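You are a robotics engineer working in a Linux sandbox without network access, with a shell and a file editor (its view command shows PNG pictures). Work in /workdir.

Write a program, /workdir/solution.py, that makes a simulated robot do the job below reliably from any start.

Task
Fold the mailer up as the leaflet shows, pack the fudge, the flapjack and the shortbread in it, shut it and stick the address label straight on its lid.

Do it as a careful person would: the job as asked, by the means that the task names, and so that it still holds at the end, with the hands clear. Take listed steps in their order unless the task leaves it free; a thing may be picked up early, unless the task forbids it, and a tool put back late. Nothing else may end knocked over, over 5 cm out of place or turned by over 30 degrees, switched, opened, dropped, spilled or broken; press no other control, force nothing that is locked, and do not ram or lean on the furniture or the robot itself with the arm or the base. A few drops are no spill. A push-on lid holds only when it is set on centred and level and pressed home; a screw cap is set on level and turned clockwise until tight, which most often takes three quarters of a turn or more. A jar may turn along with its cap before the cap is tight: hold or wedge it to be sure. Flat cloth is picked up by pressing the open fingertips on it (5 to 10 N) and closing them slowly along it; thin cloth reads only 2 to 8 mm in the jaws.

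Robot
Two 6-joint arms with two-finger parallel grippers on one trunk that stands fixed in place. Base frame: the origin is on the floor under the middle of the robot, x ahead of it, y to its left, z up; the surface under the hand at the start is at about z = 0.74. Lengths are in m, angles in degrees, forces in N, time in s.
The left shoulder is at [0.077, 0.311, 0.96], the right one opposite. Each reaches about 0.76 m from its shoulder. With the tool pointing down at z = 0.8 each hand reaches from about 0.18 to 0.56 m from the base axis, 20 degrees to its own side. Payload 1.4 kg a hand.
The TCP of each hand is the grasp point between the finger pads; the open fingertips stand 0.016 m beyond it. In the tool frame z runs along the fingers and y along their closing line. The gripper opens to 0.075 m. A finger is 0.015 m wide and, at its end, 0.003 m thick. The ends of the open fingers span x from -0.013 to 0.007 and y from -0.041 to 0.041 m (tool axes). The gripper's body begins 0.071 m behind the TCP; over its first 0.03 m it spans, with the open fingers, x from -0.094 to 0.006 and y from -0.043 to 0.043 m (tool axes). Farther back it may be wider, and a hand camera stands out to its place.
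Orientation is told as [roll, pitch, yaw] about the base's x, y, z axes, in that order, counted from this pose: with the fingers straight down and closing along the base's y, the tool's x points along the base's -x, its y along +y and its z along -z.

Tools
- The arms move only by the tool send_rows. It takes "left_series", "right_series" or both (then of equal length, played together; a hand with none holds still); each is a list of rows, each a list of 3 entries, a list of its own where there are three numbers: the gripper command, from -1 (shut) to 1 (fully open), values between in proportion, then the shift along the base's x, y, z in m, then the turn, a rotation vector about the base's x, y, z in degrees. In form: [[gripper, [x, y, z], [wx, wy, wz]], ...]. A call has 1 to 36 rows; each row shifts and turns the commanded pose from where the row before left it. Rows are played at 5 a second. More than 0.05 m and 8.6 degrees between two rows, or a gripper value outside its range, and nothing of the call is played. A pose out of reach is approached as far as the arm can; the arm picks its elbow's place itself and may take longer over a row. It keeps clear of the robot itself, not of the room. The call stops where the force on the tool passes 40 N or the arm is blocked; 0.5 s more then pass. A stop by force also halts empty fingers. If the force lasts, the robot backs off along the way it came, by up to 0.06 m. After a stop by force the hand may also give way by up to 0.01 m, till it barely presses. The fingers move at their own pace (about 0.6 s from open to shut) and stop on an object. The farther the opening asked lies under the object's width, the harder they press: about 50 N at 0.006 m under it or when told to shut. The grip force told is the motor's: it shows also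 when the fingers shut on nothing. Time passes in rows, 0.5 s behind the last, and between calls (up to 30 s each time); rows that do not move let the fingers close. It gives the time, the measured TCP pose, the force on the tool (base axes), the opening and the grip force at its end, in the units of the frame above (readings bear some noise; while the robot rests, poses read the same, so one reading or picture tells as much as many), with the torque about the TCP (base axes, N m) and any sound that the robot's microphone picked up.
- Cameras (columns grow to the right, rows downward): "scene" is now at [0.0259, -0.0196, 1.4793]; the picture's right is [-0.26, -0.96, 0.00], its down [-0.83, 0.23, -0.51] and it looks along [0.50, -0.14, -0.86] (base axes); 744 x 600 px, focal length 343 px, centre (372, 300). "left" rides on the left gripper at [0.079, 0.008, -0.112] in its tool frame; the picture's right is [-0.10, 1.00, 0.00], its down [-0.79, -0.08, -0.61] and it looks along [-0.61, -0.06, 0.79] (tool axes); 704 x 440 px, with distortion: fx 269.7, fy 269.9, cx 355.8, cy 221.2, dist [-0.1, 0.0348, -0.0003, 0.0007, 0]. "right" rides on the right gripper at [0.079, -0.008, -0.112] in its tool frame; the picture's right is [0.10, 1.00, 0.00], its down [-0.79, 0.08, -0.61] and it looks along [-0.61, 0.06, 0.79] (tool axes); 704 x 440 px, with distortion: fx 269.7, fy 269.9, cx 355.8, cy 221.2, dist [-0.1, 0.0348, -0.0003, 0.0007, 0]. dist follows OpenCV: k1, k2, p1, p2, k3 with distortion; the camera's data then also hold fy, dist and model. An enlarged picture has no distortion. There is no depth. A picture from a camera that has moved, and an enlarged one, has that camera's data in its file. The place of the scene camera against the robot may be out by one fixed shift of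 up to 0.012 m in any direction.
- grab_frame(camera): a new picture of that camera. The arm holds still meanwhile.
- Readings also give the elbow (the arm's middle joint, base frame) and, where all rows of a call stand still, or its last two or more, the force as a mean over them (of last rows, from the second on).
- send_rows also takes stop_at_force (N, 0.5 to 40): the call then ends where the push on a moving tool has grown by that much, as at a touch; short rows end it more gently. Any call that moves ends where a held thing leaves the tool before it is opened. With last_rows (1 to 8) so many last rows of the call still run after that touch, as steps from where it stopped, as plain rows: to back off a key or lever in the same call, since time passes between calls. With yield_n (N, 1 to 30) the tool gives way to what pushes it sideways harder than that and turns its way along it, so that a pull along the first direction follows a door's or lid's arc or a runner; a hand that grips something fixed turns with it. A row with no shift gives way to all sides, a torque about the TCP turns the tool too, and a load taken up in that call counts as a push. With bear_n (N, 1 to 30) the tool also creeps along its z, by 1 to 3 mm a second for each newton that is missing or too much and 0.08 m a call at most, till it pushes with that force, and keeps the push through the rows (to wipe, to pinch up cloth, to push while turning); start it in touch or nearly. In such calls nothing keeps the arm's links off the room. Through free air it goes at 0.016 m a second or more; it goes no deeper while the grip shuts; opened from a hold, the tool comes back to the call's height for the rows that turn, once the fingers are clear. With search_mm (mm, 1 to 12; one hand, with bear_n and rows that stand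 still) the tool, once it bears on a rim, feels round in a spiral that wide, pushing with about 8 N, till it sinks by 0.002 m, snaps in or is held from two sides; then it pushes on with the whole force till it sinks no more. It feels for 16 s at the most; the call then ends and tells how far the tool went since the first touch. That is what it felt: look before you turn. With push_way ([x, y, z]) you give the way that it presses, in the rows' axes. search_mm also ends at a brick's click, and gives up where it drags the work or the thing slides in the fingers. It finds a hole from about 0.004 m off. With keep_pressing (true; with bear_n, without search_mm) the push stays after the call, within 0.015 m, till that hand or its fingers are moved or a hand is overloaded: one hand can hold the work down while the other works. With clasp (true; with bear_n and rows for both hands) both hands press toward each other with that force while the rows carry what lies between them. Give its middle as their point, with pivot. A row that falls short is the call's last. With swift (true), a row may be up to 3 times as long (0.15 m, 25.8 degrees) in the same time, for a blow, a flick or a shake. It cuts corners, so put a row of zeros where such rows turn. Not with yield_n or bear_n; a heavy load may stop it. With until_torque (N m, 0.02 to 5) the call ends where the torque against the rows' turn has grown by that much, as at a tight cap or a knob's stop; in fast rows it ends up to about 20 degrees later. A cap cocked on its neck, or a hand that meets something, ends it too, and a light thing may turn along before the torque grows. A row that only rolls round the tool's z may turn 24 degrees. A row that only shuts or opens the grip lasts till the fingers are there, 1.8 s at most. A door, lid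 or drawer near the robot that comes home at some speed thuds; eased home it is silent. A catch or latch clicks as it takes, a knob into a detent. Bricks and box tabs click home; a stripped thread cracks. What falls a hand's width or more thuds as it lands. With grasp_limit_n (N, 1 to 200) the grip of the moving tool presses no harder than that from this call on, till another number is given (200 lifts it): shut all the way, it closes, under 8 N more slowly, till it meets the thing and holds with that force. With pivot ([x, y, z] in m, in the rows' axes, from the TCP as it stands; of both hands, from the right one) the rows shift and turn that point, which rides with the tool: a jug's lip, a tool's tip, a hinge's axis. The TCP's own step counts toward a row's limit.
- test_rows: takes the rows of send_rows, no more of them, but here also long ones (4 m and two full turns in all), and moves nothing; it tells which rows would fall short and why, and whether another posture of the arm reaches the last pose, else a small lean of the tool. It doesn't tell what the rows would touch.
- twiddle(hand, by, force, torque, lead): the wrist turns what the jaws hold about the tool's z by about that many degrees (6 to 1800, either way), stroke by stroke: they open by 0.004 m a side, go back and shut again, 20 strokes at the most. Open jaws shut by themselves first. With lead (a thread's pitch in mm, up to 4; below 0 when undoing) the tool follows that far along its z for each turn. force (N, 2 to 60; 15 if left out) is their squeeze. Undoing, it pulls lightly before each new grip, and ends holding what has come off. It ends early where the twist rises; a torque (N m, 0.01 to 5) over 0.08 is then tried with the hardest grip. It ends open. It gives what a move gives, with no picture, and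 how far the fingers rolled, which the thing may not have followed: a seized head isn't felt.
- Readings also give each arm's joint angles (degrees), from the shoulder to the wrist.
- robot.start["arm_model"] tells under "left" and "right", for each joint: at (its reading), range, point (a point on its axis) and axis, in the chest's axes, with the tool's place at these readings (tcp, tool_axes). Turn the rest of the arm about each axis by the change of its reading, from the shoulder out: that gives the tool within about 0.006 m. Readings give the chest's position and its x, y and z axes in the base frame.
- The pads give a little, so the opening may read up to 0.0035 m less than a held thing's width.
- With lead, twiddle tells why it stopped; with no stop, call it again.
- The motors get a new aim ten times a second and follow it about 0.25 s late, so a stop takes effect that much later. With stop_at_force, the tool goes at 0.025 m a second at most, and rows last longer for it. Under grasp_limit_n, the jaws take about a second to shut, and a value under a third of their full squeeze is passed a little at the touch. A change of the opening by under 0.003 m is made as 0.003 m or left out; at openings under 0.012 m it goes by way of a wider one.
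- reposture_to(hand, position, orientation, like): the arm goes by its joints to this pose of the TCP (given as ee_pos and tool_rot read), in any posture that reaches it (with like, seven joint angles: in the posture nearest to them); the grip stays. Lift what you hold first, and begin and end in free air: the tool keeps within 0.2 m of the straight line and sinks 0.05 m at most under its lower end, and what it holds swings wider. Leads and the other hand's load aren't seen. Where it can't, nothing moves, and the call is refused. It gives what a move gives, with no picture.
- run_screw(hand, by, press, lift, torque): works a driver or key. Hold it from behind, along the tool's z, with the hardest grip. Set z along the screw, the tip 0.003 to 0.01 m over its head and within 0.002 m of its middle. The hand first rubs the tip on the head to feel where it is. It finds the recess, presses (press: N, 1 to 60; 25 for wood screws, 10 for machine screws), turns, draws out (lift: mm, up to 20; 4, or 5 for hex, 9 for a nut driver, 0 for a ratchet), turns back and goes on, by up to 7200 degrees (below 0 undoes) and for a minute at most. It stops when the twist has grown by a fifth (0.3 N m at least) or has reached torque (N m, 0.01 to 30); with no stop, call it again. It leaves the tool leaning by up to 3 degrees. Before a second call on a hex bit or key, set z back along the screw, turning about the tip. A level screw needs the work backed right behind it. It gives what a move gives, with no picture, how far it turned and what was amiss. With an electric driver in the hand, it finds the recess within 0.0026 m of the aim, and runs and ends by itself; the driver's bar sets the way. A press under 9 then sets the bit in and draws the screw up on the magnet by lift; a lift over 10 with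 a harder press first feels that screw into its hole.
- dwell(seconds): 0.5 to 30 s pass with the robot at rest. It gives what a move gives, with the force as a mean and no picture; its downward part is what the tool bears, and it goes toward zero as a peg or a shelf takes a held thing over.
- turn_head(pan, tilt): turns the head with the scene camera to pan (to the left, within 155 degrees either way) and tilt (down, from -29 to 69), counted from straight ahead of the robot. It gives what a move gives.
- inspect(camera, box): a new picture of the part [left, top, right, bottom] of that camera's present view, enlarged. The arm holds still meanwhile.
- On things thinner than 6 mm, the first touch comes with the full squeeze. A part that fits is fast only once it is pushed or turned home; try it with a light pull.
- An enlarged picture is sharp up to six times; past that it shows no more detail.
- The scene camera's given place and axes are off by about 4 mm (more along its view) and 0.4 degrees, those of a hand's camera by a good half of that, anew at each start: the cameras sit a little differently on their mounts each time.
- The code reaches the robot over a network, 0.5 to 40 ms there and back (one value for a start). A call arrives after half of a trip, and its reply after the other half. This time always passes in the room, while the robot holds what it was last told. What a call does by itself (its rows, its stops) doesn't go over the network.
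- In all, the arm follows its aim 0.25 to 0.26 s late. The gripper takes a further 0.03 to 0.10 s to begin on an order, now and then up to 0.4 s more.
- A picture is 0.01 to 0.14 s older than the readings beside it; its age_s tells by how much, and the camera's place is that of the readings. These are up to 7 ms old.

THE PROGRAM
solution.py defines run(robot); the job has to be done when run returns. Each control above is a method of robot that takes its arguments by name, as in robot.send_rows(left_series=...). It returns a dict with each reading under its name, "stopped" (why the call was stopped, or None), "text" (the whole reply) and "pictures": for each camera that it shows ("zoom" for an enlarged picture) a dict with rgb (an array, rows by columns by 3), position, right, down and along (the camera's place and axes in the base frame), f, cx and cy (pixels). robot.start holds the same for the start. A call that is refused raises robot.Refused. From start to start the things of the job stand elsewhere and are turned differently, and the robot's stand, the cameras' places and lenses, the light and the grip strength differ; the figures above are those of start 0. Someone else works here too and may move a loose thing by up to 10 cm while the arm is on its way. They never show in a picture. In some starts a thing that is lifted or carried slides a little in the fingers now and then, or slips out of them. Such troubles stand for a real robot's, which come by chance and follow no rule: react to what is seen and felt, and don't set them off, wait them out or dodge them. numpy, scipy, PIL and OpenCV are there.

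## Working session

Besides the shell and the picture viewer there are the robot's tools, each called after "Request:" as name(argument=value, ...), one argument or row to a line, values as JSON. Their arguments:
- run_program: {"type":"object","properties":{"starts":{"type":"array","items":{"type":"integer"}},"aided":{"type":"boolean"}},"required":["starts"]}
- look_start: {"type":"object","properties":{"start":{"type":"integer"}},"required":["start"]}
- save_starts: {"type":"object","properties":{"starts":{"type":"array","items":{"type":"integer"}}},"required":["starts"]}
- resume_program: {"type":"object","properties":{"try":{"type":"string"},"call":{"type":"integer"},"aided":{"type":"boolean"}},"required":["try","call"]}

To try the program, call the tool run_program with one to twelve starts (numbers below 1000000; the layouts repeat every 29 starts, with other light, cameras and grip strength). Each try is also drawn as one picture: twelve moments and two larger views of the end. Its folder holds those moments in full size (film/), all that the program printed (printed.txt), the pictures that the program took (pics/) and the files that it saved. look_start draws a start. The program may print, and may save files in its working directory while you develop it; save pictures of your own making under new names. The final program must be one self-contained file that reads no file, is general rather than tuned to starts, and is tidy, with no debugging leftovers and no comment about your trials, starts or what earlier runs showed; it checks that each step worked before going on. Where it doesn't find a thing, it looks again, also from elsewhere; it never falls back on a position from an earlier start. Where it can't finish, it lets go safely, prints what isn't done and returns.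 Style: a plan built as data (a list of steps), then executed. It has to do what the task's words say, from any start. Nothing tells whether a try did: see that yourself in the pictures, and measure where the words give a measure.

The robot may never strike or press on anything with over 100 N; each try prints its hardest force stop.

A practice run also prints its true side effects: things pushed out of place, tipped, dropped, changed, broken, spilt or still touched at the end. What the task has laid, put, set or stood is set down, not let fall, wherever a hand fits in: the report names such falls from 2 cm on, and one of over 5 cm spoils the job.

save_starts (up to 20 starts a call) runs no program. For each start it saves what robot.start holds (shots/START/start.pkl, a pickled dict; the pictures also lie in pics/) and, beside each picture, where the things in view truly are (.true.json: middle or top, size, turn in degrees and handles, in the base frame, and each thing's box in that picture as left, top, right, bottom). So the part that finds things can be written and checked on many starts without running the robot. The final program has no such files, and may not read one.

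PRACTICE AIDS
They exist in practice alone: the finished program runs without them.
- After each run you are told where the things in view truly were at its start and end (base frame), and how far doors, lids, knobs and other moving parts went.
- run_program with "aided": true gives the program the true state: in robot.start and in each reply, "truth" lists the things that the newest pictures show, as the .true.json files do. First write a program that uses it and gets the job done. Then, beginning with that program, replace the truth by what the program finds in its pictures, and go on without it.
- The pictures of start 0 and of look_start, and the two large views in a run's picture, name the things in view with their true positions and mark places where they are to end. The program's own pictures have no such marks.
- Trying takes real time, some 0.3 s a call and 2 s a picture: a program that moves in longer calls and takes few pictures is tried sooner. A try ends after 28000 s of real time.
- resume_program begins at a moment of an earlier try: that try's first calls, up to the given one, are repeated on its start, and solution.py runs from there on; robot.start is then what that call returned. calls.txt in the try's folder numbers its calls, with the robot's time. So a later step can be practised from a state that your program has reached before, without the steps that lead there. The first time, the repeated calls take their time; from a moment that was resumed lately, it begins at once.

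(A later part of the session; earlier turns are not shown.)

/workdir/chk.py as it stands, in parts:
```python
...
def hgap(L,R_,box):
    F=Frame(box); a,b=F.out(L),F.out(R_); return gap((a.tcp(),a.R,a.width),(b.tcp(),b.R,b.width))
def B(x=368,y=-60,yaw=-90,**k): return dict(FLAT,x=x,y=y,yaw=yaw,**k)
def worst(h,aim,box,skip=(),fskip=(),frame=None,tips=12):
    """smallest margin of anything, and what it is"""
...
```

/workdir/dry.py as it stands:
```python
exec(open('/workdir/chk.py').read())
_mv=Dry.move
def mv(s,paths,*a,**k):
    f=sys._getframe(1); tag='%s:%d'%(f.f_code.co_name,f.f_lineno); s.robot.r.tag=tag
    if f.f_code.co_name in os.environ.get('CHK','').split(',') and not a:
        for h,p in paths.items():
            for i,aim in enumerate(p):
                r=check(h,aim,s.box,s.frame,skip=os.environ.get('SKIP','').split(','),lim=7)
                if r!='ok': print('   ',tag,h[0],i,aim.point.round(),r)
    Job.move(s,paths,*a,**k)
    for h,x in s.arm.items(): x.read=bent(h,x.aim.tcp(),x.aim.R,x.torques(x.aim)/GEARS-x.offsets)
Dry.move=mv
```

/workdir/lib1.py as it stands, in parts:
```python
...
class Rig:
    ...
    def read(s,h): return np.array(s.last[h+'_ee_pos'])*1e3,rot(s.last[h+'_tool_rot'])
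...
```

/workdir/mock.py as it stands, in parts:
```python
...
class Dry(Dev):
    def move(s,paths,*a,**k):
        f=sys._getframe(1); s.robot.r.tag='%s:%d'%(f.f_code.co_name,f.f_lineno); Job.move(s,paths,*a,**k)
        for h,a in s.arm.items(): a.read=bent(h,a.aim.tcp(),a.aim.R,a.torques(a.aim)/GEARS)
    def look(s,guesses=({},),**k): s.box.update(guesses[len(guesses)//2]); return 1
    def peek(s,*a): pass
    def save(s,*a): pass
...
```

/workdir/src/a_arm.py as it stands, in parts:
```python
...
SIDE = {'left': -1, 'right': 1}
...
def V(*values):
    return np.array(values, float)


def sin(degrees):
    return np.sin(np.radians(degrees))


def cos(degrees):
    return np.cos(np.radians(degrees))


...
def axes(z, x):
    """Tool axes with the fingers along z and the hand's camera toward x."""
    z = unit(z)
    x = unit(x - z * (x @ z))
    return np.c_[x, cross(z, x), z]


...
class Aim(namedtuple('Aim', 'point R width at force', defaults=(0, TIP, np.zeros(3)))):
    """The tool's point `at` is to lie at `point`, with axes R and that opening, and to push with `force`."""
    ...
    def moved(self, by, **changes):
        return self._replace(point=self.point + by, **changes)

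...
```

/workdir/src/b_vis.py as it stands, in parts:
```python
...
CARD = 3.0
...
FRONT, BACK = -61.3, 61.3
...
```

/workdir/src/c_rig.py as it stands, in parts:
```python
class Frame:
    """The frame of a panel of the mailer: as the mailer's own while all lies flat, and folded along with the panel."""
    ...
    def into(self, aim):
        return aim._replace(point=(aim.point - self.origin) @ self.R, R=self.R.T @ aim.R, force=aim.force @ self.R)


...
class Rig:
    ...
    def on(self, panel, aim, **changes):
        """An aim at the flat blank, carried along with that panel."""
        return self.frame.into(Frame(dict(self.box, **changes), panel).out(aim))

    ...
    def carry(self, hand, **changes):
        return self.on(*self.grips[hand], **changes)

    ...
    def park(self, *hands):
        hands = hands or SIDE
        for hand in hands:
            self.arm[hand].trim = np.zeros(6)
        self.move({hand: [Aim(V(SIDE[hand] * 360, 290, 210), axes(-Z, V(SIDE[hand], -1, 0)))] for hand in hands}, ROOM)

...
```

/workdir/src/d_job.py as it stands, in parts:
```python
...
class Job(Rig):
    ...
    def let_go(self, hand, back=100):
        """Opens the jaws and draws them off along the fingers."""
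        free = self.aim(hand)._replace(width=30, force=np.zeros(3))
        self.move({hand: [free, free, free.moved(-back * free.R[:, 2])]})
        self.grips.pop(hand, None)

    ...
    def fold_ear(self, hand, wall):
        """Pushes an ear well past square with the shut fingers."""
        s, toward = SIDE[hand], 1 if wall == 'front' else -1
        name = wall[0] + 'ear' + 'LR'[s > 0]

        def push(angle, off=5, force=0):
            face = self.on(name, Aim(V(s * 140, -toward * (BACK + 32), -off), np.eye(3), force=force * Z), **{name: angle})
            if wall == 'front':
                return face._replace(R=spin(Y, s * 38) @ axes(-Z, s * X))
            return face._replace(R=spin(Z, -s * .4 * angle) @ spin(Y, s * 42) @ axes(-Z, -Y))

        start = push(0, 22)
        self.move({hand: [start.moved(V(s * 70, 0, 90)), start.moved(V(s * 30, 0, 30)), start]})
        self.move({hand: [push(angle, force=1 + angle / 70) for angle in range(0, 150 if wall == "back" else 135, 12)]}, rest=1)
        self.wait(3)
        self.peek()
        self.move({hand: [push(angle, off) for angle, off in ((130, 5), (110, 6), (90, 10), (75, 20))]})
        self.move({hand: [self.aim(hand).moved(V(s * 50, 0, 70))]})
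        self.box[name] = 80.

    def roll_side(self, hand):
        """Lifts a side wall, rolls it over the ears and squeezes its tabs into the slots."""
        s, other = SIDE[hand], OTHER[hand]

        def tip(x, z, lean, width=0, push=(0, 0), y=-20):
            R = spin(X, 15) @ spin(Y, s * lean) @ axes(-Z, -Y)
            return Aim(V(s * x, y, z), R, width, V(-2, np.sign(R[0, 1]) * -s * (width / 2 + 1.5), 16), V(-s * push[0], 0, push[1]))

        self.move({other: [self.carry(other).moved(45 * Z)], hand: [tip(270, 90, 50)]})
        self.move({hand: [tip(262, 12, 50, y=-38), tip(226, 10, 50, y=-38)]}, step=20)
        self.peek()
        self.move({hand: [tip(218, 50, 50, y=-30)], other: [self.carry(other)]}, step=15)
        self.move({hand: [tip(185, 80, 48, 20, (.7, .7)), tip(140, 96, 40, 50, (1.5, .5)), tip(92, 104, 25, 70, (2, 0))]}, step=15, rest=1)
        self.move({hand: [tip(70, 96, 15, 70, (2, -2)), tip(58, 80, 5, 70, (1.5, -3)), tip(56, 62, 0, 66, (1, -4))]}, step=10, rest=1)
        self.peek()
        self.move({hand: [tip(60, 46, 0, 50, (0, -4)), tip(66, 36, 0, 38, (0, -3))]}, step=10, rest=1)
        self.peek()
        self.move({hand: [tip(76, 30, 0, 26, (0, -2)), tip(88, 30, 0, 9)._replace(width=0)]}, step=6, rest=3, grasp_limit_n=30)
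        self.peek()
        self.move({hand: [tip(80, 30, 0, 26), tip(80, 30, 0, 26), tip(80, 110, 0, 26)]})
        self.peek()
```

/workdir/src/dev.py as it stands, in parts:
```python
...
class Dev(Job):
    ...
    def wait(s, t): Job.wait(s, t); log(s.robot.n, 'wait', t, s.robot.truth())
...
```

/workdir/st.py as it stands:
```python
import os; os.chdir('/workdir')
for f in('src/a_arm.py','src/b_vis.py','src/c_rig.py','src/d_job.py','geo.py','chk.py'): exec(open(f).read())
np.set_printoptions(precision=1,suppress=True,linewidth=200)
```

Request:
resume_program(
  try="035_start11",
  call=86,
  aided=true,
)

```text
start 11: the program ran to its end; ended at 178 s after 17 calls; force stops 0; side effects: bakes box front is still touched; picture: runs/036_start11/film.png
truly, at the start (base frame, m): mailer middle [0.342, -0.106, 0.741], turned -85.0 degrees; fudge middle [0.335, 0.254, 0.756], turned -86.0 degrees; mailer inside top [0.346, -0.106, 0.743], turned -85.0 degrees; flapjack middle [0.422, 0.264, 0.756], turned -83.0 degrees; shortbread middle [0.508, 0.275, 0.756], turned -80.0 degrees; address label middle [0.362, -0.491, 0.815], turned -59.0 degrees; orange t-shirt middle [0.321, 0.461, 0.751], its own corners (two of the hem, then the upper outer ends) [[0.44, 0.485, 0.753], [0.438, 0.42, 0.749], [0.352, 0.391, 0.749], [0.353, 0.534, 0.751]], the middle of its top edge [0.446, 0.464, 0.748], 27% lying open; mailer front wall middle [0.246, -0.114, 0.741], turned to 0.0 degrees (shut 90.0, open 0.0); mailer right front ear middle [0.257, -0.236, 0.741], turned to -0.0 degrees (shut 90.0, open 0.0); mailer right outer wall middle [0.352, -0.239, 0.741], turned to 0.0 degrees (shut 90.0, open 0.0); mailer right wall top middle [0.355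, -0.277, 0.741], turned to 0.0 degrees (shut 90.0, open 0.0); mailer back wall middle [0.438, -0.099, 0.741], turned to -0.0 degrees (shut 90.0, open 0.0); mailer right back ear middle [0.446, -0.221, 0.741], turned to 0.0 degrees (shut 90.0, open 0.0); mailer right inner wall middle [0.358, -0.314, 0.741], turned to 0.0 degrees (shut 90.0, open 0.0); mailer left front ear middle [0.237, 0.008, 0.741], turned to -0.0 degrees (shut 90.0, open 0.0); mailer left outer wall middle [0.331, 0.026, 0.741], turned to 0.0 degrees (shut 90.0, open 0.0)
truly, at the end (base frame, m): mailer middle [0.397, -0.1, 0.743], turned -85.0 degrees; fudge middle [0.335, 0.254, 0.756], turned -86.0 degrees; mailer inside top [0.401, -0.1, 0.744], turned -85.0 degrees; flapjack middle [0.422, 0.264, 0.756], turned -83.0 degrees; shortbread middle [0.508, 0.275, 0.756], turned -80.0 degrees; address label middle [0.362, -0.491, 0.815], turned -59.0 degrees; mailer left back ear middle [0.441, 0.007, 0.783], turned to 72.5 degrees (shut 90.0, open 0.0); mailer right front ear middle [0.345, -0.228, 0.778], turned to 0.0 degrees (shut 90.0, open 0.0); mailer left outer wall middle [0.386, 0.032, 0.743], turned to 0.1 degrees (shut 90.0, open 0.0); mailer left wall top middle [0.383, 0.07, 0.743], turned to 0.8 degrees (shut 90.0, open 0.0); mailer front wall middle [0.334, -0.105, 0.779], turned to 86.3 degrees (shut 90.0, open 0.0); mailer left front ear middle [0.325, 0.017, 0.778], turned to 0.7 degrees (shut 90.0, open 0.0); mailer left inner wall middle [0.38, 0.107, 0.744], turned to 0.1 degrees (shut 90.0, open 0.0); mailer right outer wall middle [0.408, -0.233, 0.743], turned to 0.5 degrees (shut 90.0, open 0.0); mailer left lid wing middle [0.505, 0.022, 0.858], turned to 1.4 degrees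 (shut 90.0, open 0.0); mailer right wall top middle [0.411, -0.27, 0.744], turned to 0.1 degrees (shut 90.0, open 0.0)
truly, parts that move: mailer front wall turns from 90 (shut) to 0 (open) degrees: 0 at the start, 0 to 88.9 on the way, 86.3 at the end; mailer right front ear turns from 90 (shut) to 0 (open) degrees: -0 at the start, -0 to -0 on the way, 0 at the end; mailer right outer wall turns from 90 (shut) to 0 (open) degrees: 0 at the start, 0 to 0.6 on the way, 0.5 at the end; mailer right wall top turns from 90 (shut) to 0 (open) degrees: 0 at the start, 0 to 0.1 on the way, 0.1 at the end; mailer back wall turns from 90 (shut) to 0 (open) degrees: -0 at the start, -0 to 140.2 on the way, 65.4 at the end; mailer right back ear turns from 90 (shut) to 0 (open) degrees: 0 at the start, -1.1 to 0.2 on the way, -1.1 at the end; mailer right inner wall turns from 90 (shut) to 0 (open) degrees: 0 at the start, 0 to 0.1 on the way, 0.1 at the end; mailer left front ear turns from 90 (shut) to 0 (open) degrees: -0 at the start, -0 to 0.9 on the way, 0.7 at the end
```

```bash
cd /workdir && ./lg
```

```text
/workdir/runs/036_start11
87 wait 1 M(402 -99 3|-85 t2) front=85
88 wait 8 M(402 -99 2|-85 t2) front=85
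89 163s main:889 l [-1.5 -0.5  0. ][-0.7 -0.1 -0.3] F[-2 -3  4] w0.0/40 M(402 -99 2|-85 t2) front=85
90 164s main:890 l [-0.5 -4.9 -6.7][-1.5 -0.1 -0.4] F[-2 -7  1] w0.0/40 M(402 -99 2|-85 t2) bearL=9 front=85
91 165s main:890 l [-0.7 -2.4 -6.7][-1.2 -0.1 -0.2] F[ 2  7 -4] w0.0/40 M(400 -99 2|-85 t2) bearL=17 front=86
92 166s main:890 l [-0.3 -1.  -5.4][-0.8  0.  -0.5] F[ 1  9 -4] w0.0/40 M(397 -100 2|-85 t1) bearL=30 front=86
93 166s main:890 l [ 1.1 -3.1 -5.1][-0.9 -0.2 -0.8] F[ 1  6 -3] w0.0/40 M(397 -100 2|-85 t1) bearL=53 front=86
94 167s main:890 l [ 2.2 -4.1 -3.1][-0.9 -0.2 -1. ] F[ 1  5 -4] w0.0/40 M(397 -100 2|-85 t1) bearL=75 front=86 back=82
95 168s main:890 l [ 3.5 -4.1 -1.7][-0.9 -0.4 -1.1] F[-2  0  0] w0.0/40 M(397 -100 2|-85 t1) bearL=95 front=86 back=81
96 169s main:890 l [ 5.1 -1.8  1.4][-0.6 -1.1 -1.3] F[0 2 0] w0.0/40 M(397 -100 2|-85 t1) bearL=114 front=86 back=74
97 170s main:890 l [5.3 3.  7.1][ 0.6 -1.3 -0.5] F[-5 -3  2] w0.0/40 M(397 -100 2|-85 t1) bearL=130 front=86 back=69
98 171s main:890 l [3.8 7.3 9.9][ 1.2 -1.4  0.2] F[-3 -2  2] w0.0/40 M(397 -100 2|-85 t1) bearL=144 back=65 front=86
99 172s main:891 l [-0.1 -2.4 -6.2][-0.7  0.6 -0.2] F[ 2  3 -2] w0.0/40 M(397 -100 2|-85 t1) bearL=128 front=86 back=65
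100 173s main:891 l [-0.7 -2.8 -5.9][-0.9  0.4  0. ] F[-2 -3  2] w0.0/39 M(397 -100 2|-85 t1) bearL=109 front=86 back=65
101 174s main:891 l [ 0.2 -2.  -4.3][-0.7  0.  -0.2] F[-2 -6  1] w0.0/40 M(397 -100 2|-85 t1) bearL=87 front=86 back=65
102 174s main:891 l [1.6 0.4 1.8][ 0.1 -0.5  0.1] F[-1 -4  3] w0.0/40 M(397 -100 2|-85 t1) bearL=73 front=86
103 wait 3 M(397 -100 2|-85 t1) bearL=72 front=86
112_zoom.png 
```

```bash
cd /workdir; cat > t5.py <<'E'
exec(open('st.py').read())
for roll in('edge','pad'):
 for slant in(25,35,45):
  for yaw in(0,10,20):
    out=[]
    for x0,y0 in((380,-138),(380,-60),(380,-15),(365,90)):
        w=[]
        for a,off in((62,18),(75,6),(92,6)):
            b=B(x=x0,y=y0,back=a,front=90,bearL=80); F=Frame(b)
            z=V(cos(slant)*cos(yaw),-sin(slant),cos(slant)*sin(yaw))
            aim=F.into(Frame(b,'back').out(Aim(V(-84,BACK+45,-off),axes(z,Z if roll=='edge' else -Y))))
            m=worst('left',aim,b,fskip=('back',)); w.append((m[0],a,m[1]))
        m=min(w); out.append('%3.0f %3d %-14s'%m)
    print(roll,slant,yaw,*out)
E
python3 t5.py
```

```text
edge 25 0 -13  62 table:body     -13  62 table:body     -13  62 table:body     -13  62 table:body    
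edge 25 10 -24  62 table:body     -24  62 table:body     -24  62 table:body     -44  62 J4            
edge 25 20 -44  62 reach          -43  62 reach          -47  62 J4             -60  62 J4            
edge 35 0  -2  62 reach            0  75 wingL:f-1 d40    0  75 wingL:f-1 d40  -11  62 J4            
edge 35 10 -23  62 reach          -20  62 reach          -20  62 reach          -36  62 J4            
edge 35 20 -46  62 reach          -41  62 reach          -39  62 reach          -49  62 J4            
edge 45 0 -16  62 reach           -9  62 reach           -7  62 reach          -20  62 J4            
edge 45 10 -32  62 reach          -25  62 reach          -23  62 reach          -31  62 J4            
edge 45 20 -50  62 reach          -41  62 reach          -38  62 reach          -41  62 J4            
pad 25 0  -4  62 table:cam       -4  62 table:cam       -4  62 table:cam       -4  62 table:cam     
pad 25 10 -17  62 table:cam      -17  62 table:cam      -23  62 J4             -50  62 J4            
pad 25 20 -29  62 table:cam      -43  62 J4             -53  62 J4             -68  62 J4            
pad 35 0   0  62 wingL:f-1 d55    0  62 wingL:f-1 d55    0  62 wingL:f-1 d55    0  62 wingL:f-1 d55 
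pad 35 10 -11  62 reach           -9  62 J4             -20  62 J4             -41  62 J4            
pad 35 20 -33  62 reach          -32  62 J4             -41  62 J4             -56  62 J4            
pad 45 0  -9  62 reach            0  62 lid:f-1 d55      0  62 lid:f-1 d55      0  62 lid:f-1 d55   
pad 45 10 -22  62 reach          -13  62 reach          -20  62 J4             -36  62 J4            
pad 45 20 -38  62 reach          -28  62 reach          -34  62 J4             -47  62 J4            
```

```bash
cd /workdir && cat > t5.py <<'E'
exec(open('st.py').read())
for tilt in(25,32,40,48):
    out=[]
    for x0,y0 in((380,-138),(380,-60),(380,-15),(365,90)):
        w=[]
        for a,wd in((64,36),(64,3),(78,3),(94,3),(84,30)):
            b=B(x=x0,y=y0,back=a,front=90,bearL=88); F=Frame(b)
            rel=Aim(V(-96,BACK+36,44),axes(V(0,-cos(tilt+26),-sin(tilt+26)),Z),wd)
            aim=F.into(Frame(b,'back').out(rel))
            m=worst('left',aim,b,fskip=('bearL',)); w.append((m[0],a,m[1]))
            g=Aim(V(70, FRONT - 28, CARD / 2), axes(V(-sin(25), cos(25), 0), X))
            w.append((hgap(aim,F.into(Frame(b,'front').out(g)),b),a,'gap'))
        m=min(w); out.append('%3.0f %3d %-14s'%m)
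    print(tilt,*out)
for tilt in(30,36,42,50):
    out=[]
    for x0,y0 in((380,-138),(380,-60),(380,-15),(365,90)):
        w=[]
        for a,wd in((64,36),(64,3),(78,3),(94,3),(84,30)):
            b=B(x=x0,y=y0,back=a,front=90,bearL=88); F=Frame(b)
            rel=Aim(V(-96,BACK+36,44),axes(V(0,-cos(tilt),-sin(tilt)),Z),wd)
            aim=F.into(Frame(b,'back').out(rel))
            m=worst('left',aim,b,fskip=('bearL',)); w.append((m[0],a,m[1]))
        m=min(w); out.append('%3.0f %3d %-14s'%m)
    print('rel',tilt,*out)
E
python3 t5.py
```

```text
25   8  94 front:body       8  94 front:body       8  94 front:body       8  94 front:body    
32   1  94 front:f-1 d87    1  94 front:f-1 d87    1  94 front:f-1 d87    1  94 front:f-1 d87 
40 -18  94 table:cam      -18  94 table:cam      -18  94 table:cam      -18  94 table:cam     
48 -39  94 table:cam      -39  94 table:cam      -39  94 table:cam      -49  94 J4            
rel 30   0  64 lid:f-1 d72      0  64 lid:f-1 d72      0  64 lid:f-1 d72      0  64 lid:f-1 d72   
rel 36   9  64 lid:f-1 d72      9  64 lid:f-1 d72      9  64 lid:f-1 d72      9  64 lid:f-1 d72   
rel 42  21  94 front:body      21  94 front:body      21  94 front:body      21  94 front:body    
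rel 50   9  94 front:body       9  94 front:body       9  94 front:body       9  94 front:body    
```

```bash
cd /workdir && python3 - <<'E'
s=open('src/d_job.py').read()
s=s.replace('''    def roll_side(''','''    def draw_back_up(self, hand):
        """Draws the back wall upright by its folded ear."""
        grip = Aim(V(SIDE[hand] * 97, BACK + 31, 33), axes(V(0, -cos(46), -sin(46)), Z))
        astride = self.on('back', grip, back=72).moved(SIDE[hand] * 4 * X, width=42)
        self.move({hand: [astride.moved(-70 * astride.R[:, 2]), astride]})
        self.move({hand: [self.on('back', grip, back=72)]}, rest=2, grasp_limit_n=200)
        self.move({hand: [self.on('back', grip, back=angle) for angle in (84, 96)]}, turn=4, rest=2)
        self.move({hand: [self.on('back', grip, back=88)]})
        self.let_go(hand, 70)

    def roll_side(''')
s=s.replace("force=force * Z), **{name: angle})","force=force * Z), **{name: angle})").replace("force=1 + angle / 70)","force=.5 + angle / 100)")
s=s.replace("""self.move({hand: [self.aim(hand).moved(V(s * 50, 0, 70))]})""","""self.move({hand: [self.aim(hand).moved(V(s * 50, -30 * (wall == 'back'), 70))]})""")
s=s.replace("""        self.wait(3)
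        self.peek()
""","""        self.wait(4)
""").replace("((130, 5), (110, 6), (90, 10), (75, 20))","((130, 5), (110, 8), (90, 14), (80, 24))")
open('src/d_job.py','w').write(s)
E
cat > e.py <<'E'
def main(g):
    g.fold_ear('left','back'); g.draw_back_up('left'); g.fold_ear('left','front'); g.park('left')
    g.look(back=6); g.save('ears')
    g.roll_side('left')
E
./mk 035 back2 && CHK=draw_back_up,roll_side SKIP=bearL,outerL,topL,innerL,fearL python3 mock.py
```

```text
resume 035_start11 86
    draw_back_up:787 l 1 [-101.   41.   41.] lid:f-1 d72 7, wingL:f+1 d72 7
    draw_back_up:788 l 0 [-97.  41.  41.] lid:f-1 d72 7, wingL:f-1 d72 7
    roll_side:804 r 0 [ 66. -61.  48.] front:f-1 d20 0
y0 None 45s
```

Request:
resume_program(
  try="035_start11",
  call=86,
  aided=true,
)

```text
start 11: the program ran to its end; ended at 205 s after 29 calls; force stops 0; side effects: bakes box front is still touched; bakes box left inner is still touched; picture: runs/037_start11/film.png
truly, at the start (base frame, m): mailer middle [0.342, -0.106, 0.741], turned -85.0 degrees; fudge middle [0.335, 0.254, 0.756], turned -86.0 degrees; mailer inside top [0.346, -0.106, 0.743], turned -85.0 degrees; flapjack middle [0.422, 0.264, 0.756], turned -83.0 degrees; shortbread middle [0.508, 0.275, 0.756], turned -80.0 degrees; address label middle [0.362, -0.491, 0.815], turned -59.0 degrees; orange t-shirt middle [0.321, 0.461, 0.751], its own corners (two of the hem, then the upper outer ends) [[0.44, 0.485, 0.753], [0.438, 0.42, 0.749], [0.352, 0.391, 0.749], [0.353, 0.534, 0.751]], the middle of its top edge [0.446, 0.464, 0.748], 27% lying open; mailer front wall middle [0.246, -0.114, 0.741], turned to 0.0 degrees (shut 90.0, open 0.0); mailer right front ear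 middle [0.257, -0.236, 0.741], turned to -0.0 degrees (shut 90.0, open 0.0); mailer right outer wall middle [0.352, -0.239, 0.741], turned to 0.0 degrees (shut 90.0, open 0.0); mailer right wall top middle [0.355, -0.277, 0.741], turned to 0.0 degrees (shut 90.0, open 0.0); mailer back wall middle [0.438, -0.099, 0.741], turned to -0.0 degrees (shut 90.0, open 0.0); mailer right back ear middle [0.446, -0.221, 0.741], turned to 0.0 degrees (shut 90.0, open 0.0); mailer right inner wall middle [0.358, -0.314, 0.741], turned to 0.0 degrees (shut 90.0, open 0.0); mailer left front ear middle [0.237, 0.008, 0.741], turned to -0.0 degrees (shut 90.0, open 0.0); mailer left outer wall middle [0.331, 0.026, 0.741], turned to 0.0 degrees (shut 90.0, open 0.0)
truly, at the end (base frame, m): mailer middle [0.41, -0.097, 0.747], turned -86.0 degrees; fudge middle [0.335, 0.254, 0.756], turned -86.0 degrees; mailer inside top [0.414, -0.097, 0.749], turned -86.0 degrees; flapjack middle [0.422, 0.264, 0.756], turned -83.0 degrees; shortbread middle [0.508, 0.275, 0.756], turned -80.0 degrees; address label middle [0.362, -0.491, 0.815], turned -59.0 degrees; mailer left inner wall middle [0.404, -0.004, 0.834], turned to 64.4 degrees (shut 90.0, open 0.0); mailer right front ear middle [0.356, -0.225, 0.776], turned to 0.0 degrees (shut 90.0, open 0.0); mailer left wall top middle [0.402, 0.028, 0.819], turned to 28.7 degrees (shut 90.0, open 0.0); mailer left front ear middle [0.368, -0.005, 0.786], turned to 86.7 degrees (shut 90.0, open 0.0); mailer front wall middle [0.348, -0.103, 0.782], turned to 87.5 degrees (shut 90.0, open 0.0); mailer left outer wall middle [0.402, 0.015, 0.784], turned to 63.9 degrees (shut 90.0, open 0.0); mailer right outer wall middle [0.419, -0.229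, 0.743], turned to 2.1 degrees (shut 90.0, open 0.0); mailer left back ear middle [0.448, 0.003, 0.791], turned to 81.5 degrees (shut 90.0, open 0.0); mailer right wall top middle [0.422, -0.267, 0.742], turned to 1.2 degrees (shut 90.0, open 0.0); mailer left lid wing middle [0.499, 0.017, 0.876], turned to 1.3 degrees (shut 90.0, open 0.0)
truly, parts that move: mailer front wall turns from 90 (shut) to 0 (open) degrees: 0 at the start, 0 to 87.5 on the way, 87.5 at the end; mailer right front ear turns from 90 (shut) to 0 (open) degrees: -0 at the start, -0 to -0 on the way, 0 at the end; mailer right outer wall turns from 90 (shut) to 0 (open) degrees: 0 at the start, 0 to 2.1 on the way, 2.1 at the end; mailer right wall top turns from 90 (shut) to 0 (open) degrees: 0 at the start, 0 to 1.2 on the way, 1.2 at the end; mailer back wall turns from 90 (shut) to 0 (open) degrees: -0 at the start, -0 to 91.5 on the way, 73.9 at the end; mailer right back ear turns from 90 (shut) to 0 (open) degrees: 0 at the start, -1.1 to 0 on the way, -1 at the end; mailer right inner wall turns from 90 (shut) to 0 (open) degrees: 0 at the start, 0 to 0.1 on the way, 0.1 at the end; mailer left front ear turns from 90 (shut) to 0 (open) degrees: -0 at the start, -0 to 137.6 on the way, 86.7 at the end
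Trouble('the arm was stopped: stopped in row 5 (left hand): the held thing left the tool; the commanded pose is now the measured one')
```

```bash
cd /workdir && ./lg
```

```text
/workdir/runs/037_start11
87 153s fold_ear:776 l [-1.1 -0.4  0.1][-0.3 -0.3 -0.2] F[-1 -2  2] w0.0/39 M(402 -99 3|-85 t2) front=85
88 156s fold_ear:777 l [0.7 2.2 3.7][ 0.2 -0.8  0.1] F[-2 -1  1] w0.0/40 M(398 -100 2|-85 t2) bearL=141 front=86 back=68
89 wait 4 M(399 -100 2|-85 t2) bearL=141 front=86 back=68
90 163s fold_ear:779 l [ 0.9 -1.4 -3.2][-0.5  0.2 -0.2] F[-1 -6  1] w0.0/40 M(399 -100 2|-85 t2) bearL=81 front=86
91 164s fold_ear:780 l [ 2.7  1.1 -1.1][-0.3 -0.1 -0.1] F[ 4  5 -3] w0.0/40 M(399 -100 2|-85 t2) front=86 bearL=81
92 166s draw_back_up:787 l [ 1.2 -2.8 -1.5][-0.5  0.4  0.2] F[-3 -4  1] w42.1/0 M(399 -100 2|-85 t1) bearL=81 front=86 back=68
93 167s draw_back_up:788 l [ 1.1 -2.9 -1.1][-0.6 -0.   0. ] F[0 0 0] w2.1/53 M(399 -100 2|-85 t1) bearL=90 front=86 back=67
94 170s draw_back_up:789 l [ 2.7 -1.4 -0.4][-0.6 -0.3 -0.2] F[0 0 2] w2.1/52 M(400 -100 2|-86 t2) bearL=90 front=86 back=92
95 171s draw_back_up:790 l [ 1.7 -0.1 -1.2][ 0.4 -0.2  0. ] F[-4 -3  0] w2.1/53 M(401 -100 2|-86 t2) bearL=90 front=86 back=85
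96 172s let_go:738 l [ 2.7 -0.5 -3. ][-0.4 -0.2 -0.3] F[ 5  3 -2] w30.2/0 M(401 -100 2|-86 t2) front=86 bearL=81
97 176s fold_ear:776 l [-1.6 -2.5  0.4][-0.3  0.  -0.3] F[-4 -5  3] w0.0/41 M(400 -100 2|-86 t1) front=86 bearL=81
98 180s fold_ear:777 l [ 0.6 -9.2  1. ][-2.  -0.5 -0.8] F[-3 -1  1] w0.0/40 M(402 -101 2|-86 t1) fearL=138 bearL=81 front=86 back=80
99 wait 4 M(402 -101 2|-86 t1) fearL=138 bearL=81 front=86 back=80
100 186s fold_ear:779 l [-0.6 -2.3 -3.2][-0.7  0.3 -0. ] F[ 3  3 -2] w0.0/41 M(402 -101 2|-86 t1) fearL=79 front=86 bearL=81
101 187s fold_ear:780 l [-0.2 -2.8 -2.9][-0.7  0.2  0.1] F[ 1 -3 -3] w0.0/41 M(402 -101 2|-86 t1) front=86 fearL=79 bearL=81
103   zoom M(401 -101 2|-86 t1) front=86 back=80 fearL=79
   fit (394.2 -105.6|-86.4) front=90 back=79 fearR=-3 bearR=-2 fearL=80 bearL=80 q0.61 
== saved ears at call 103 189s
104 192s roll_side:801 r [-1.   4.9 -2.1][ 1.  -0.   0.1] F[ 0  1 -1] w2.6/53 l [-3.7  1.5  3.2][0.5 0.1 0.1] F[-3  1  4] w0.0/41 M(405 -100 21|-86 t19) front=69 back=74
105 194s roll_side:802 l [-5.   2.4 -0.4][-0.1  0.8  1. ] F[-1 -3  5] w0.0/41 M(405 -104 22|-87 t19) front=70 fearL=79
106   zoom M(405 -104 22|-87 t19) front=70 fearL=79
107 195s roll_side:804 l [-5.1 -0.8 -5.8][-0.5  1.2  0.8] F[-1  2 -6] w0.0/41 r [-0.1  5.9  4.5][ 1.  -0.1  0. ] F[ 1 -2  4] w2.6/53 M(410 -102 2|-86 t1) innerL=8 front=87 topL=9 outerL=15 fearL=79 back=73
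108 198s roll_side:805 l [ 2.8 -2.   5.4][-0.  -1.2 -0.6] F[-5 -5  0] w69.7/0 M(412 -105 2|-87 t1) innerL=5 topL=11 front=87 fearL=90 outerL=89 bearL=89
109 200s roll_side:806 l [-3.6 -3.1  9.1][-0.9 -0.2 -0.4] F[-4 -2  6] w65.5/0 M(413 -106 2|-86 t1) topL=48 fearL=90 innerL=58 outerL=90 front=87 bearL=96
110   zoom M(413 -106 2|-86 t1) topL=48 fearL=90 innerL=58 outerL=90 front=87 bearL=96
111 201s roll_side:808 l [ 9.7  1.7 20. ][ 0.5 -2.5 -0.5] F[-1 -1  8] w38.5/0 M(413 -106 2|-86 t1) fearL=90 topL=36 innerL=90 outerL=90 front=87 bearL=92 back=74
112   zoom M(413 -106 2|-86 t1) fearL=90 topL=36 innerL=90 outerL=90 front=87 bearL=92 back=74
113 203s roll_side:810 l [12.1  2.3 24.1][ 0.7 -3.1  0.1] F[-2 -2  9] w29.6/29 M(413 -106 2|-86 t1) fearL=90 topL=27 innerL=108 outerL=89 front=87 bearL=89 back=74
114   zoom M(413 -106 2|-86 t1) fearL=90 topL=27 innerL=108 outerL=89 front=87 bearL=89 back=74
115 205s roll_side:812 l [0. 0. 0.][0. 0. 0.] F[ 0  0 -1] w25.0/0 stopped in row 5 (left hand): the held thing left the tool; the commanded pose is now the measured one M(410 -97 6|-86 t3) innerL=64 topL=29 fea
EXC [('run', 887), ('main', 894), ('roll_side', 812), ('move', 853), ('move', 502)] Trouble('the arm was stopped: stopped in row 5 (left hand): the held thing left the tool; the commanded pose is now the measur
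113_zoom.png 134_zoom.png 137_zoom.png 142_zoom.png 144_zoom.png 146_zoom.png 
```

```bash
cd /workdir; python3 - <<'E'
s=open('src/d_job.py').read()
s=s.replace("self.move({other: [self.carry(other).moved(45 * Z)], hand: [tip(270, 90, 50)]})","self.move({other: [self.carry(other, roll=-s * 7).moved(98 * sin(7) * Z)], hand: [tip(270, 90, 50)]})")
s=s.replace("tip(262, 12, 50, y=-38), tip(226, 10, 50, y=-38)]","tip(262, 12, 50), tip(226, 10, 50)]").replace("tip(218, 50, 50, y=-30)","tip(218, 50, 50)")
open('src/d_job.py','w').write(s)
E
cat > e.py <<'E'
def main(g):
    g.roll_side('left')
E
./mk 037 ears && python3 mock.py
```

```text
resume 037_start11 103
y0 None 14s
```

Request:
resume_program(
  try="037_start11",
  call=103,
  aided=true,
)

```text
start 11: the program ran to its end; ended at 205 s after 13 calls; force stops 0; side effects: bakes box front is still touched; bakes box left inner is still touched; picture: runs/038_start11/film.png
truly, at the start (base frame, m): mailer middle [0.342, -0.106, 0.741], turned -85.0 degrees; fudge middle [0.335, 0.254, 0.756], turned -86.0 degrees; mailer inside top [0.346, -0.106, 0.743], turned -85.0 degrees; flapjack middle [0.422, 0.264, 0.756], turned -83.0 degrees; shortbread middle [0.508, 0.275, 0.756], turned -80.0 degrees; address label middle [0.362, -0.491, 0.815], turned -59.0 degrees; orange t-shirt middle [0.321, 0.461, 0.751], its own corners (two of the hem, then the upper outer ends) [[0.44, 0.485, 0.753], [0.438, 0.42, 0.749], [0.352, 0.391, 0.749], [0.353, 0.534, 0.751]], the middle of its top edge [0.446, 0.464, 0.748], 27% lying open; mailer front wall middle [0.246, -0.114, 0.741], turned to 0.0 degrees (shut 90.0, open 0.0); mailer right front ear middle [0.257, -0.236, 0.741], turned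 to -0.0 degrees (shut 90.0, open 0.0); mailer right outer wall middle [0.352, -0.239, 0.741], turned to 0.0 degrees (shut 90.0, open 0.0); mailer right wall top middle [0.355, -0.277, 0.741], turned to 0.0 degrees (shut 90.0, open 0.0); mailer back wall middle [0.438, -0.099, 0.741], turned to -0.0 degrees (shut 90.0, open 0.0); mailer right back ear middle [0.446, -0.221, 0.741], turned to 0.0 degrees (shut 90.0, open 0.0); mailer right inner wall middle [0.358, -0.314, 0.741], turned to 0.0 degrees (shut 90.0, open 0.0); mailer left front ear middle [0.237, 0.008, 0.741], turned to -0.0 degrees (shut 90.0, open 0.0); mailer left outer wall middle [0.331, 0.026, 0.741], turned to 0.0 degrees (shut 90.0, open 0.0)
truly, at the end (base frame, m): mailer middle [0.406, -0.096, 0.745], turned -86.0 degrees; fudge middle [0.335, 0.254, 0.756], turned -86.0 degrees; mailer inside top [0.41, -0.096, 0.747], turned -86.0 degrees; flapjack middle [0.422, 0.264, 0.756], turned -83.0 degrees; shortbread middle [0.508, 0.275, 0.756], turned -80.0 degrees; address label middle [0.362, -0.491, 0.815], turned -59.0 degrees; mailer left inner wall middle [0.398, 0.006, 0.83], turned to 62.7 degrees (shut 90.0, open 0.0); mailer right front ear middle [0.353, -0.224, 0.775], turned to 0.0 degrees (shut 90.0, open 0.0); mailer left wall top middle [0.396, 0.037, 0.812], turned to 31.4 degrees (shut 90.0, open 0.0); mailer front wall middle [0.343, -0.102, 0.78], turned to 87.9 degrees (shut 90.0, open 0.0); mailer left front ear middle [0.363, -0.003, 0.783], turned to 86.2 degrees (shut 90.0, open 0.0); mailer left outer wall middle [0.397, 0.019, 0.779], turned to 57.7 degrees (shut 90.0, open 0.0); mailer right outer wall middle [0.416, -0.229, 0.742], turned to 2.0 degrees (shut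 90.0, open 0.0); mailer left back ear middle [0.439, 0.005, 0.786], turned to 81.1 degrees (shut 90.0, open 0.0); mailer left lid wing middle [0.484, 0.019, 0.875], turned to 1.3 degrees (shut 90.0, open 0.0); mailer right wall top middle [0.419, -0.266, 0.742], turned to 1.2 degrees (shut 90.0, open 0.0)
truly, parts that move: mailer front wall turns from 90 (shut) to 0 (open) degrees: 0 at the start, 0 to 89.2 on the way, 87.9 at the end; mailer right front ear turns from 90 (shut) to 0 (open) degrees: -0 at the start, -0 to -0 on the way, 0 at the end; mailer right outer wall turns from 90 (shut) to 0 (open) degrees: 0 at the start, 0 to 2.2 on the way, 2 at the end; mailer right wall top turns from 90 (shut) to 0 (open) degrees: 0 at the start, 0 to 3.2 on the way, 1.2 at the end; mailer back wall turns from 90 (shut) to 0 (open) degrees: -0 at the start, -0 to 91.5 on the way, 78.1 at the end; mailer right back ear turns from 90 (shut) to 0 (open) degrees: 0 at the start, -1.1 to 0 on the way, -1 at the end; mailer right inner wall turns from 90 (shut) to 0 (open) degrees: 0 at the start, 0 to 0.1 on the way, 0.1 at the end; mailer left front ear turns from 90 (shut) to 0 (open) degrees: -0 at the start, -0 to 137.6 on the way, 86.2 at the end
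```

```bash
cd /workdir && ./lg
```

```text
/workdir/runs/038_start11
104 192s roll_side:801 r [0.5 0.5 4.6][ 0.2 -0.5 -0. ] F[-3 -2  4] w2.6/52 l [-4.3  2.3  3.1][0.3 0.1 0.2] F[0 3 1] w0.0/40 M(403 -102 14|-86 t6) front=89 outerR=2 topR=3 back=80
105 194s roll_side:802 l [-1.6  0.6  2.2][ 0.  -0.  -0.3] F[-1  0  1] w0.0/41 M(403 -102 14|-86 t5) front=89 outerR=2 topR=3 fearL=79
106   zoom M(403 -102 14|-86 t5) front=89 outerR=2 topR=3 fearL=79
107 195s roll_side:804 l [-4.  1. -3.][0.  0.6 0.6] F[-1  0 -3] w0.0/41 r [-0.1  2.7  2.9][0.7 0.7 0.2] F[ 3 -8  2] w2.6/52 M(407 -102 1|-86 t1) innerL=8 front=88 topL=8 outerL=16 fearL=79 back=79
108 197s roll_side:805 l [ 4.5 -1.4  8.4][ 0.4 -1.9 -0.5] F[-2 -1  0] w69.7/0 M(407 -103 1|-86 t0) innerL=10 topL=39 front=88 fearL=88 outerL=76 bearL=86
109 199s roll_side:806 l [ 4.7 -1.3  5. ][-0.1 -1.9 -0.3] F[-1 -2  4] w65.8/0 M(407 -103 1|-86 t0) topL=60 innerL=47 fearL=90 outerL=89 front=88 bearL=95
110   zoom M(407 -103 1|-86 t0) topL=60 innerL=47 fearL=90 outerL=89 front=88 bearL=95
111 201s roll_side:808 l [ 5.   1.  11.6][ 0.4 -1.5 -0. ] F[-1  0  6] w37.7/1 M(409 -102 1|-86 t0) fearL=89 innerL=86 topL=51 outerL=88 bearL=89 front=88 back=78
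112   zoom M(409 -102 1|-86 t0) fearL=89 innerL=86 topL=51 outerL=88 bearL=89 front=88 back=78
113 202s roll_side:810 l [ 5.8  2.7 15.2][ 0.9 -1.6  0.6] F[-5 -5  5] w23.4/26 M(409 -102 1|-86 t0) fearL=90 topL=43 innerL=110 outerL=89 bearL=89 front=88 back=78
114   zoom M(409 -102 1|-86 t0) fearL=90 topL=43 innerL=110 outerL=89 bearL=89 front=88 back=78
115 205s roll_side:812 l [-1.9 -1.9 -1.2][-0.4 -0.3  0.2] F[-1 -1 -1] w27.0/0 M(406 -96 4|-86 t2) innerL=63 topL=31 front=88 fearL=86 outerL=58 outerR=2 bearL=81
116   zoom M(406 -96 4|-86 t2) innerL=63 topL=31 front=88 fearL=86 outerL=58 outerR=2 bearL=81
135_zoom.png 138_zoom.png 143_zoom.png 145_zoom.png 147_zoom.png 149_zoom.png 
```

```bash
cd /workdir; python3 - <<'E'
s=open('src/d_job.py').read()
i=s.index("        self.move({hand: [tip(185, 80")
s=s[:i]+'''        def astride(z, width, inward, down, lean=0):
            aim = tip(101, z, lean, width, (inward, -down))
            return aim._replace(at=aim.at * V(1, -1, 1) + np.sign(aim.at[1]) * 1.5 * Y)

        def braced(force):
            return [self.carry(other)._replace(force=s * force * X)]

        self.move({hand: [tip(185, 80, 48, 20, (1, 1)), tip(140, 98, 40, 50, (2.5, .5)), tip(92, 108, 25, 70, (4, 0)),
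                          tip(68, 100, 18, 70, (5, -3)), tip(52, 84, 14, 66, (5, -6)), tip(50, 68, 12, 62, (4, -7))], other: braced(2)}, step=12, rest=1)
        self.peek()
        self.move({hand: [astride(54, 46, 8, 8, 8), astride(42, 40, 8, 10, 3)], other: braced(4)}, step=6, rest=1)
        self.peek()
        self.move({hand: [astride(28, 32, 8, 10, 2), astride(24, 20, 8, 7, 2)]}, step=6, rest=1)
        self.peek()
        self.move({hand: [astride(24, 9, 5, 5)._replace(width=0)]}, rest=3, grasp_limit_n=200)
        self.peek()
        self.move({hand: [astride(24, 9, 0, 12)._replace(width=0)], other: braced(0)}, rest=2)
        self.move({hand: [astride(24, 9, 0, 0)._replace(width=0)]})
        self.let_go(hand, 80)
        self.peek()
'''
s=s.replace("""        self.move({hand: [free, free, free.moved(-back * free.R[:, 2])]})
""","""        self.move({hand: [free]}, rest=1)
        self.move({hand: [free.moved(-back * free.R[:, 2])]})
""")
open('src/d_job.py','w').write(s)
E
./mk 037 ears && python3 mock.py
```

```text
resume 037_start11 103
y0 None 18s
   roll_side:816 {'gap': 18}
```

Request:
resume_program(
  try="037_start11",
  call=103,
  aided=true,
)

```text
start 11: the program ran to its end; ended at 201 s after 7 calls; force stops 0; side effects: bakes box front is still touched; bakes box left side is still touched; bakes box left inner is still touched; picture: runs/039_start11/film.png
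truly, at the start (base frame, m): mailer middle [0.342, -0.106, 0.741], turned -85.0 degrees; fudge middle [0.335, 0.254, 0.756], turned -86.0 degrees; mailer inside top [0.346, -0.106, 0.743], turned -85.0 degrees; flapjack middle [0.422, 0.264, 0.756], turned -83.0 degrees; shortbread middle [0.508, 0.275, 0.756], turned -80.0 degrees; address label middle [0.362, -0.491, 0.815], turned -59.0 degrees; orange t-shirt middle [0.321, 0.461, 0.751], its own corners (two of the hem, then the upper outer ends) [[0.44, 0.485, 0.753], [0.438, 0.42, 0.749], [0.352, 0.391, 0.749], [0.353, 0.534, 0.751]], the middle of its top edge [0.446, 0.464, 0.748], 27% lying open; mailer front wall middle [0.246, -0.114, 0.741], turned to 0.0 degrees (shut 90.0, open 0.0); mailer right front ear middle [0.257, -0.236, 0.741], turned to -0.0 degrees (shut 90.0, open 0.0); mailer right outer wall middle [0.352, -0.239, 0.741], turned to 0.0 degrees (shut 90.0, open 0.0); mailer right wall top middle [0.355, -0.277, 0.741], turned to 0.0 degrees (shut 90.0, open 0.0); mailer back wall middle [0.438, -0.099, 0.741], turned to -0.0 degrees (shut 90.0, open 0.0); mailer right back ear middle [0.446, -0.221, 0.741], turned to 0.0 degrees (shut 90.0, open 0.0); mailer right inner wall middle [0.358, -0.314, 0.741], turned to 0.0 degrees (shut 90.0, open 0.0); mailer left front ear middle [0.237, 0.008, 0.741], turned to -0.0 degrees (shut 90.0, open 0.0); mailer left outer wall middle [0.331, 0.026, 0.741], turned to 0.0 degrees (shut 90.0, open 0.0)
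truly, at the end (base frame, m): mailer middle [0.407, -0.102, 0.742], turned -86.0 degrees; fudge middle [0.335, 0.254, 0.756], turned -86.0 degrees; mailer inside top [0.411, -0.102, 0.744], turned -86.0 degrees; flapjack middle [0.422, 0.264, 0.756], turned -83.0 degrees; shortbread middle [0.508, 0.275, 0.756], turned -80.0 degrees; address label middle [0.362, -0.491, 0.815], turned -59.0 degrees; mailer left front ear middle [0.366, -0.009, 0.776], turned to 89.4 degrees (shut 90.0, open 0.0); mailer left inner wall middle [0.403, -0.032, 0.792], turned to 79.1 degrees (shut 90.0, open 0.0); mailer left wall top middle [0.401, -0.004, 0.813], turned to 54.1 degrees (shut 90.0, open 0.0); mailer left outer wall middle [0.401, -0.002, 0.776], turned to 88.1 degrees (shut 90.0, open 0.0); mailer right front ear middle [0.353, -0.228, 0.776], turned to 0.0 degrees (shut 90.0, open 0.0); mailer front wall middle [0.345, -0.106, 0.776], turned to 88.1 degrees (shut 90.0, open 0.0); mailer left back ear middle [0.442, -0.004, 0.78], turned to 89.1 degrees (shut 90.0, open 0.0); mailer right outer wall middle [0.417, -0.235, 0.743], turned to 0.5 degrees (shut 90.0, open 0.0); mailer right wall top middle [0.419, -0.272, 0.744], turned to 1.2 degrees (shut 90.0, open 0.0); mailer back wall middle [0.476, -0.097, 0.776], turned to 78.0 degrees (shut 90.0, open 0.0)
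truly, parts that move: mailer front wall turns from 90 (shut) to 0 (open) degrees: 0 at the start, 0 to 89.2 on the way, 88.1 at the end; mailer right front ear turns from 90 (shut) to 0 (open) degrees: -0 at the start, -0 to -0 on the way, 0 at the end; mailer right outer wall turns from 90 (shut) to 0 (open) degrees: 0 at the start, 0 to 2.2 on the way, 0.5 at the end; mailer right wall top turns from 90 (shut) to 0 (open) degrees: 0 at the start, 0 to 3.2 on the way, 1.2 at the end; mailer back wall turns from 90 (shut) to 0 (open) degrees: -0 at the start, -0 to 80.2 on the way, 78 at the end; mailer right back ear turns from 90 (shut) to 0 (open) degrees: 0 at the start, -1 to 0 on the way, -1 at the end; mailer right inner wall turns from 90 (shut) to 0 (open) degrees: 0 at the start, 0 to 0.1 on the way, 0.1 at the end; mailer left front ear turns from 90 (shut) to 0 (open) degrees: -0 at the start, -0 to 90 on the way, 89.4 at the end
Trouble('the arm was stopped: stopped in row 5 (left hand): the held thing left the tool; the commanded pose is now the measured one')
```

```bash
cd /workdir && ./lg 200 260
```

```text
/workdir/runs/039_start11
104 192s roll_side:802 r [0.5 0.5 4.6][ 0.2 -0.5 -0. ] F[-3 -2  4] w2.6/52 l [-4.3  2.3  3.1][0.3 0.1 0.2] F[0 3 1] w0.0/40 M(403 -102 14|-86 t6) front=89 outerR=2 topR=3 back=80
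105 194s roll_side:803 l [-1.7  0.7  2.3][ 0.  -0.  -0.3] F[-3  0 -2] w0.0/41 M(403 -102 14|-86 t5) front=89 outerR=2 topR=3 fearL=79
106   zoom M(403 -102 14|-86 t5) front=89 outerR=2 topR=3 fearL=79
107 195s roll_side:805 l [-4.3  1.2 -3.7][0.  0.6 0.6] F[-1  2 -2] w0.0/41 r [-0.4  2.8  3.7][0.6 0.6 0. ] F[ 2 -3  1] w2.6/52 M(407 -102 2|-86 t1) innerL=8 front=88 topL=9 outerL=15 fearL=79 back=79
108 199s roll_side:813 l [ 3.3 -4.7 -2.5][-0.8 -1.  -0.4] F[-3  0  4] w62.4/0 r [-2.2  2.7  3.1][ 0.4  0.7 -0.1] F[ 2 -2  0] w2.6/53 M(407 -101 1|-87 t1) topL=60 fearL=90 innerL=48 outerL=90 front=88 bearL=97 back=78
109   zoom M(407 -101 1|-87 t1) topL=60 fearL=90 innerL=48 outerL=90 front=88 bearL=97 back=78
110 201s roll_side:816 l [0. 0. 0.][0. 0. 0.] F[0 1 1] w39.3/0 r [0. 0. 0.][0. 0. 0.] F[1 1 0] w2.6/53 stopped in row 5 (left hand): the held thing left the tool; the commanded pose is now the measured one M(407 -102 1|-86 t0) fearL=89 innerL=79 topL=54 outerL
EXC [('run', 899), ('main', 904), ('roll_side', 816), ('move', 865), ('move', 502)] Trouble('the arm was stopped: stopped in row 5 (left hand): the held thing left the tool; the commanded pose is now the measured one')
136_zoom.png 139_zoom.png 142_zoom.png 
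```

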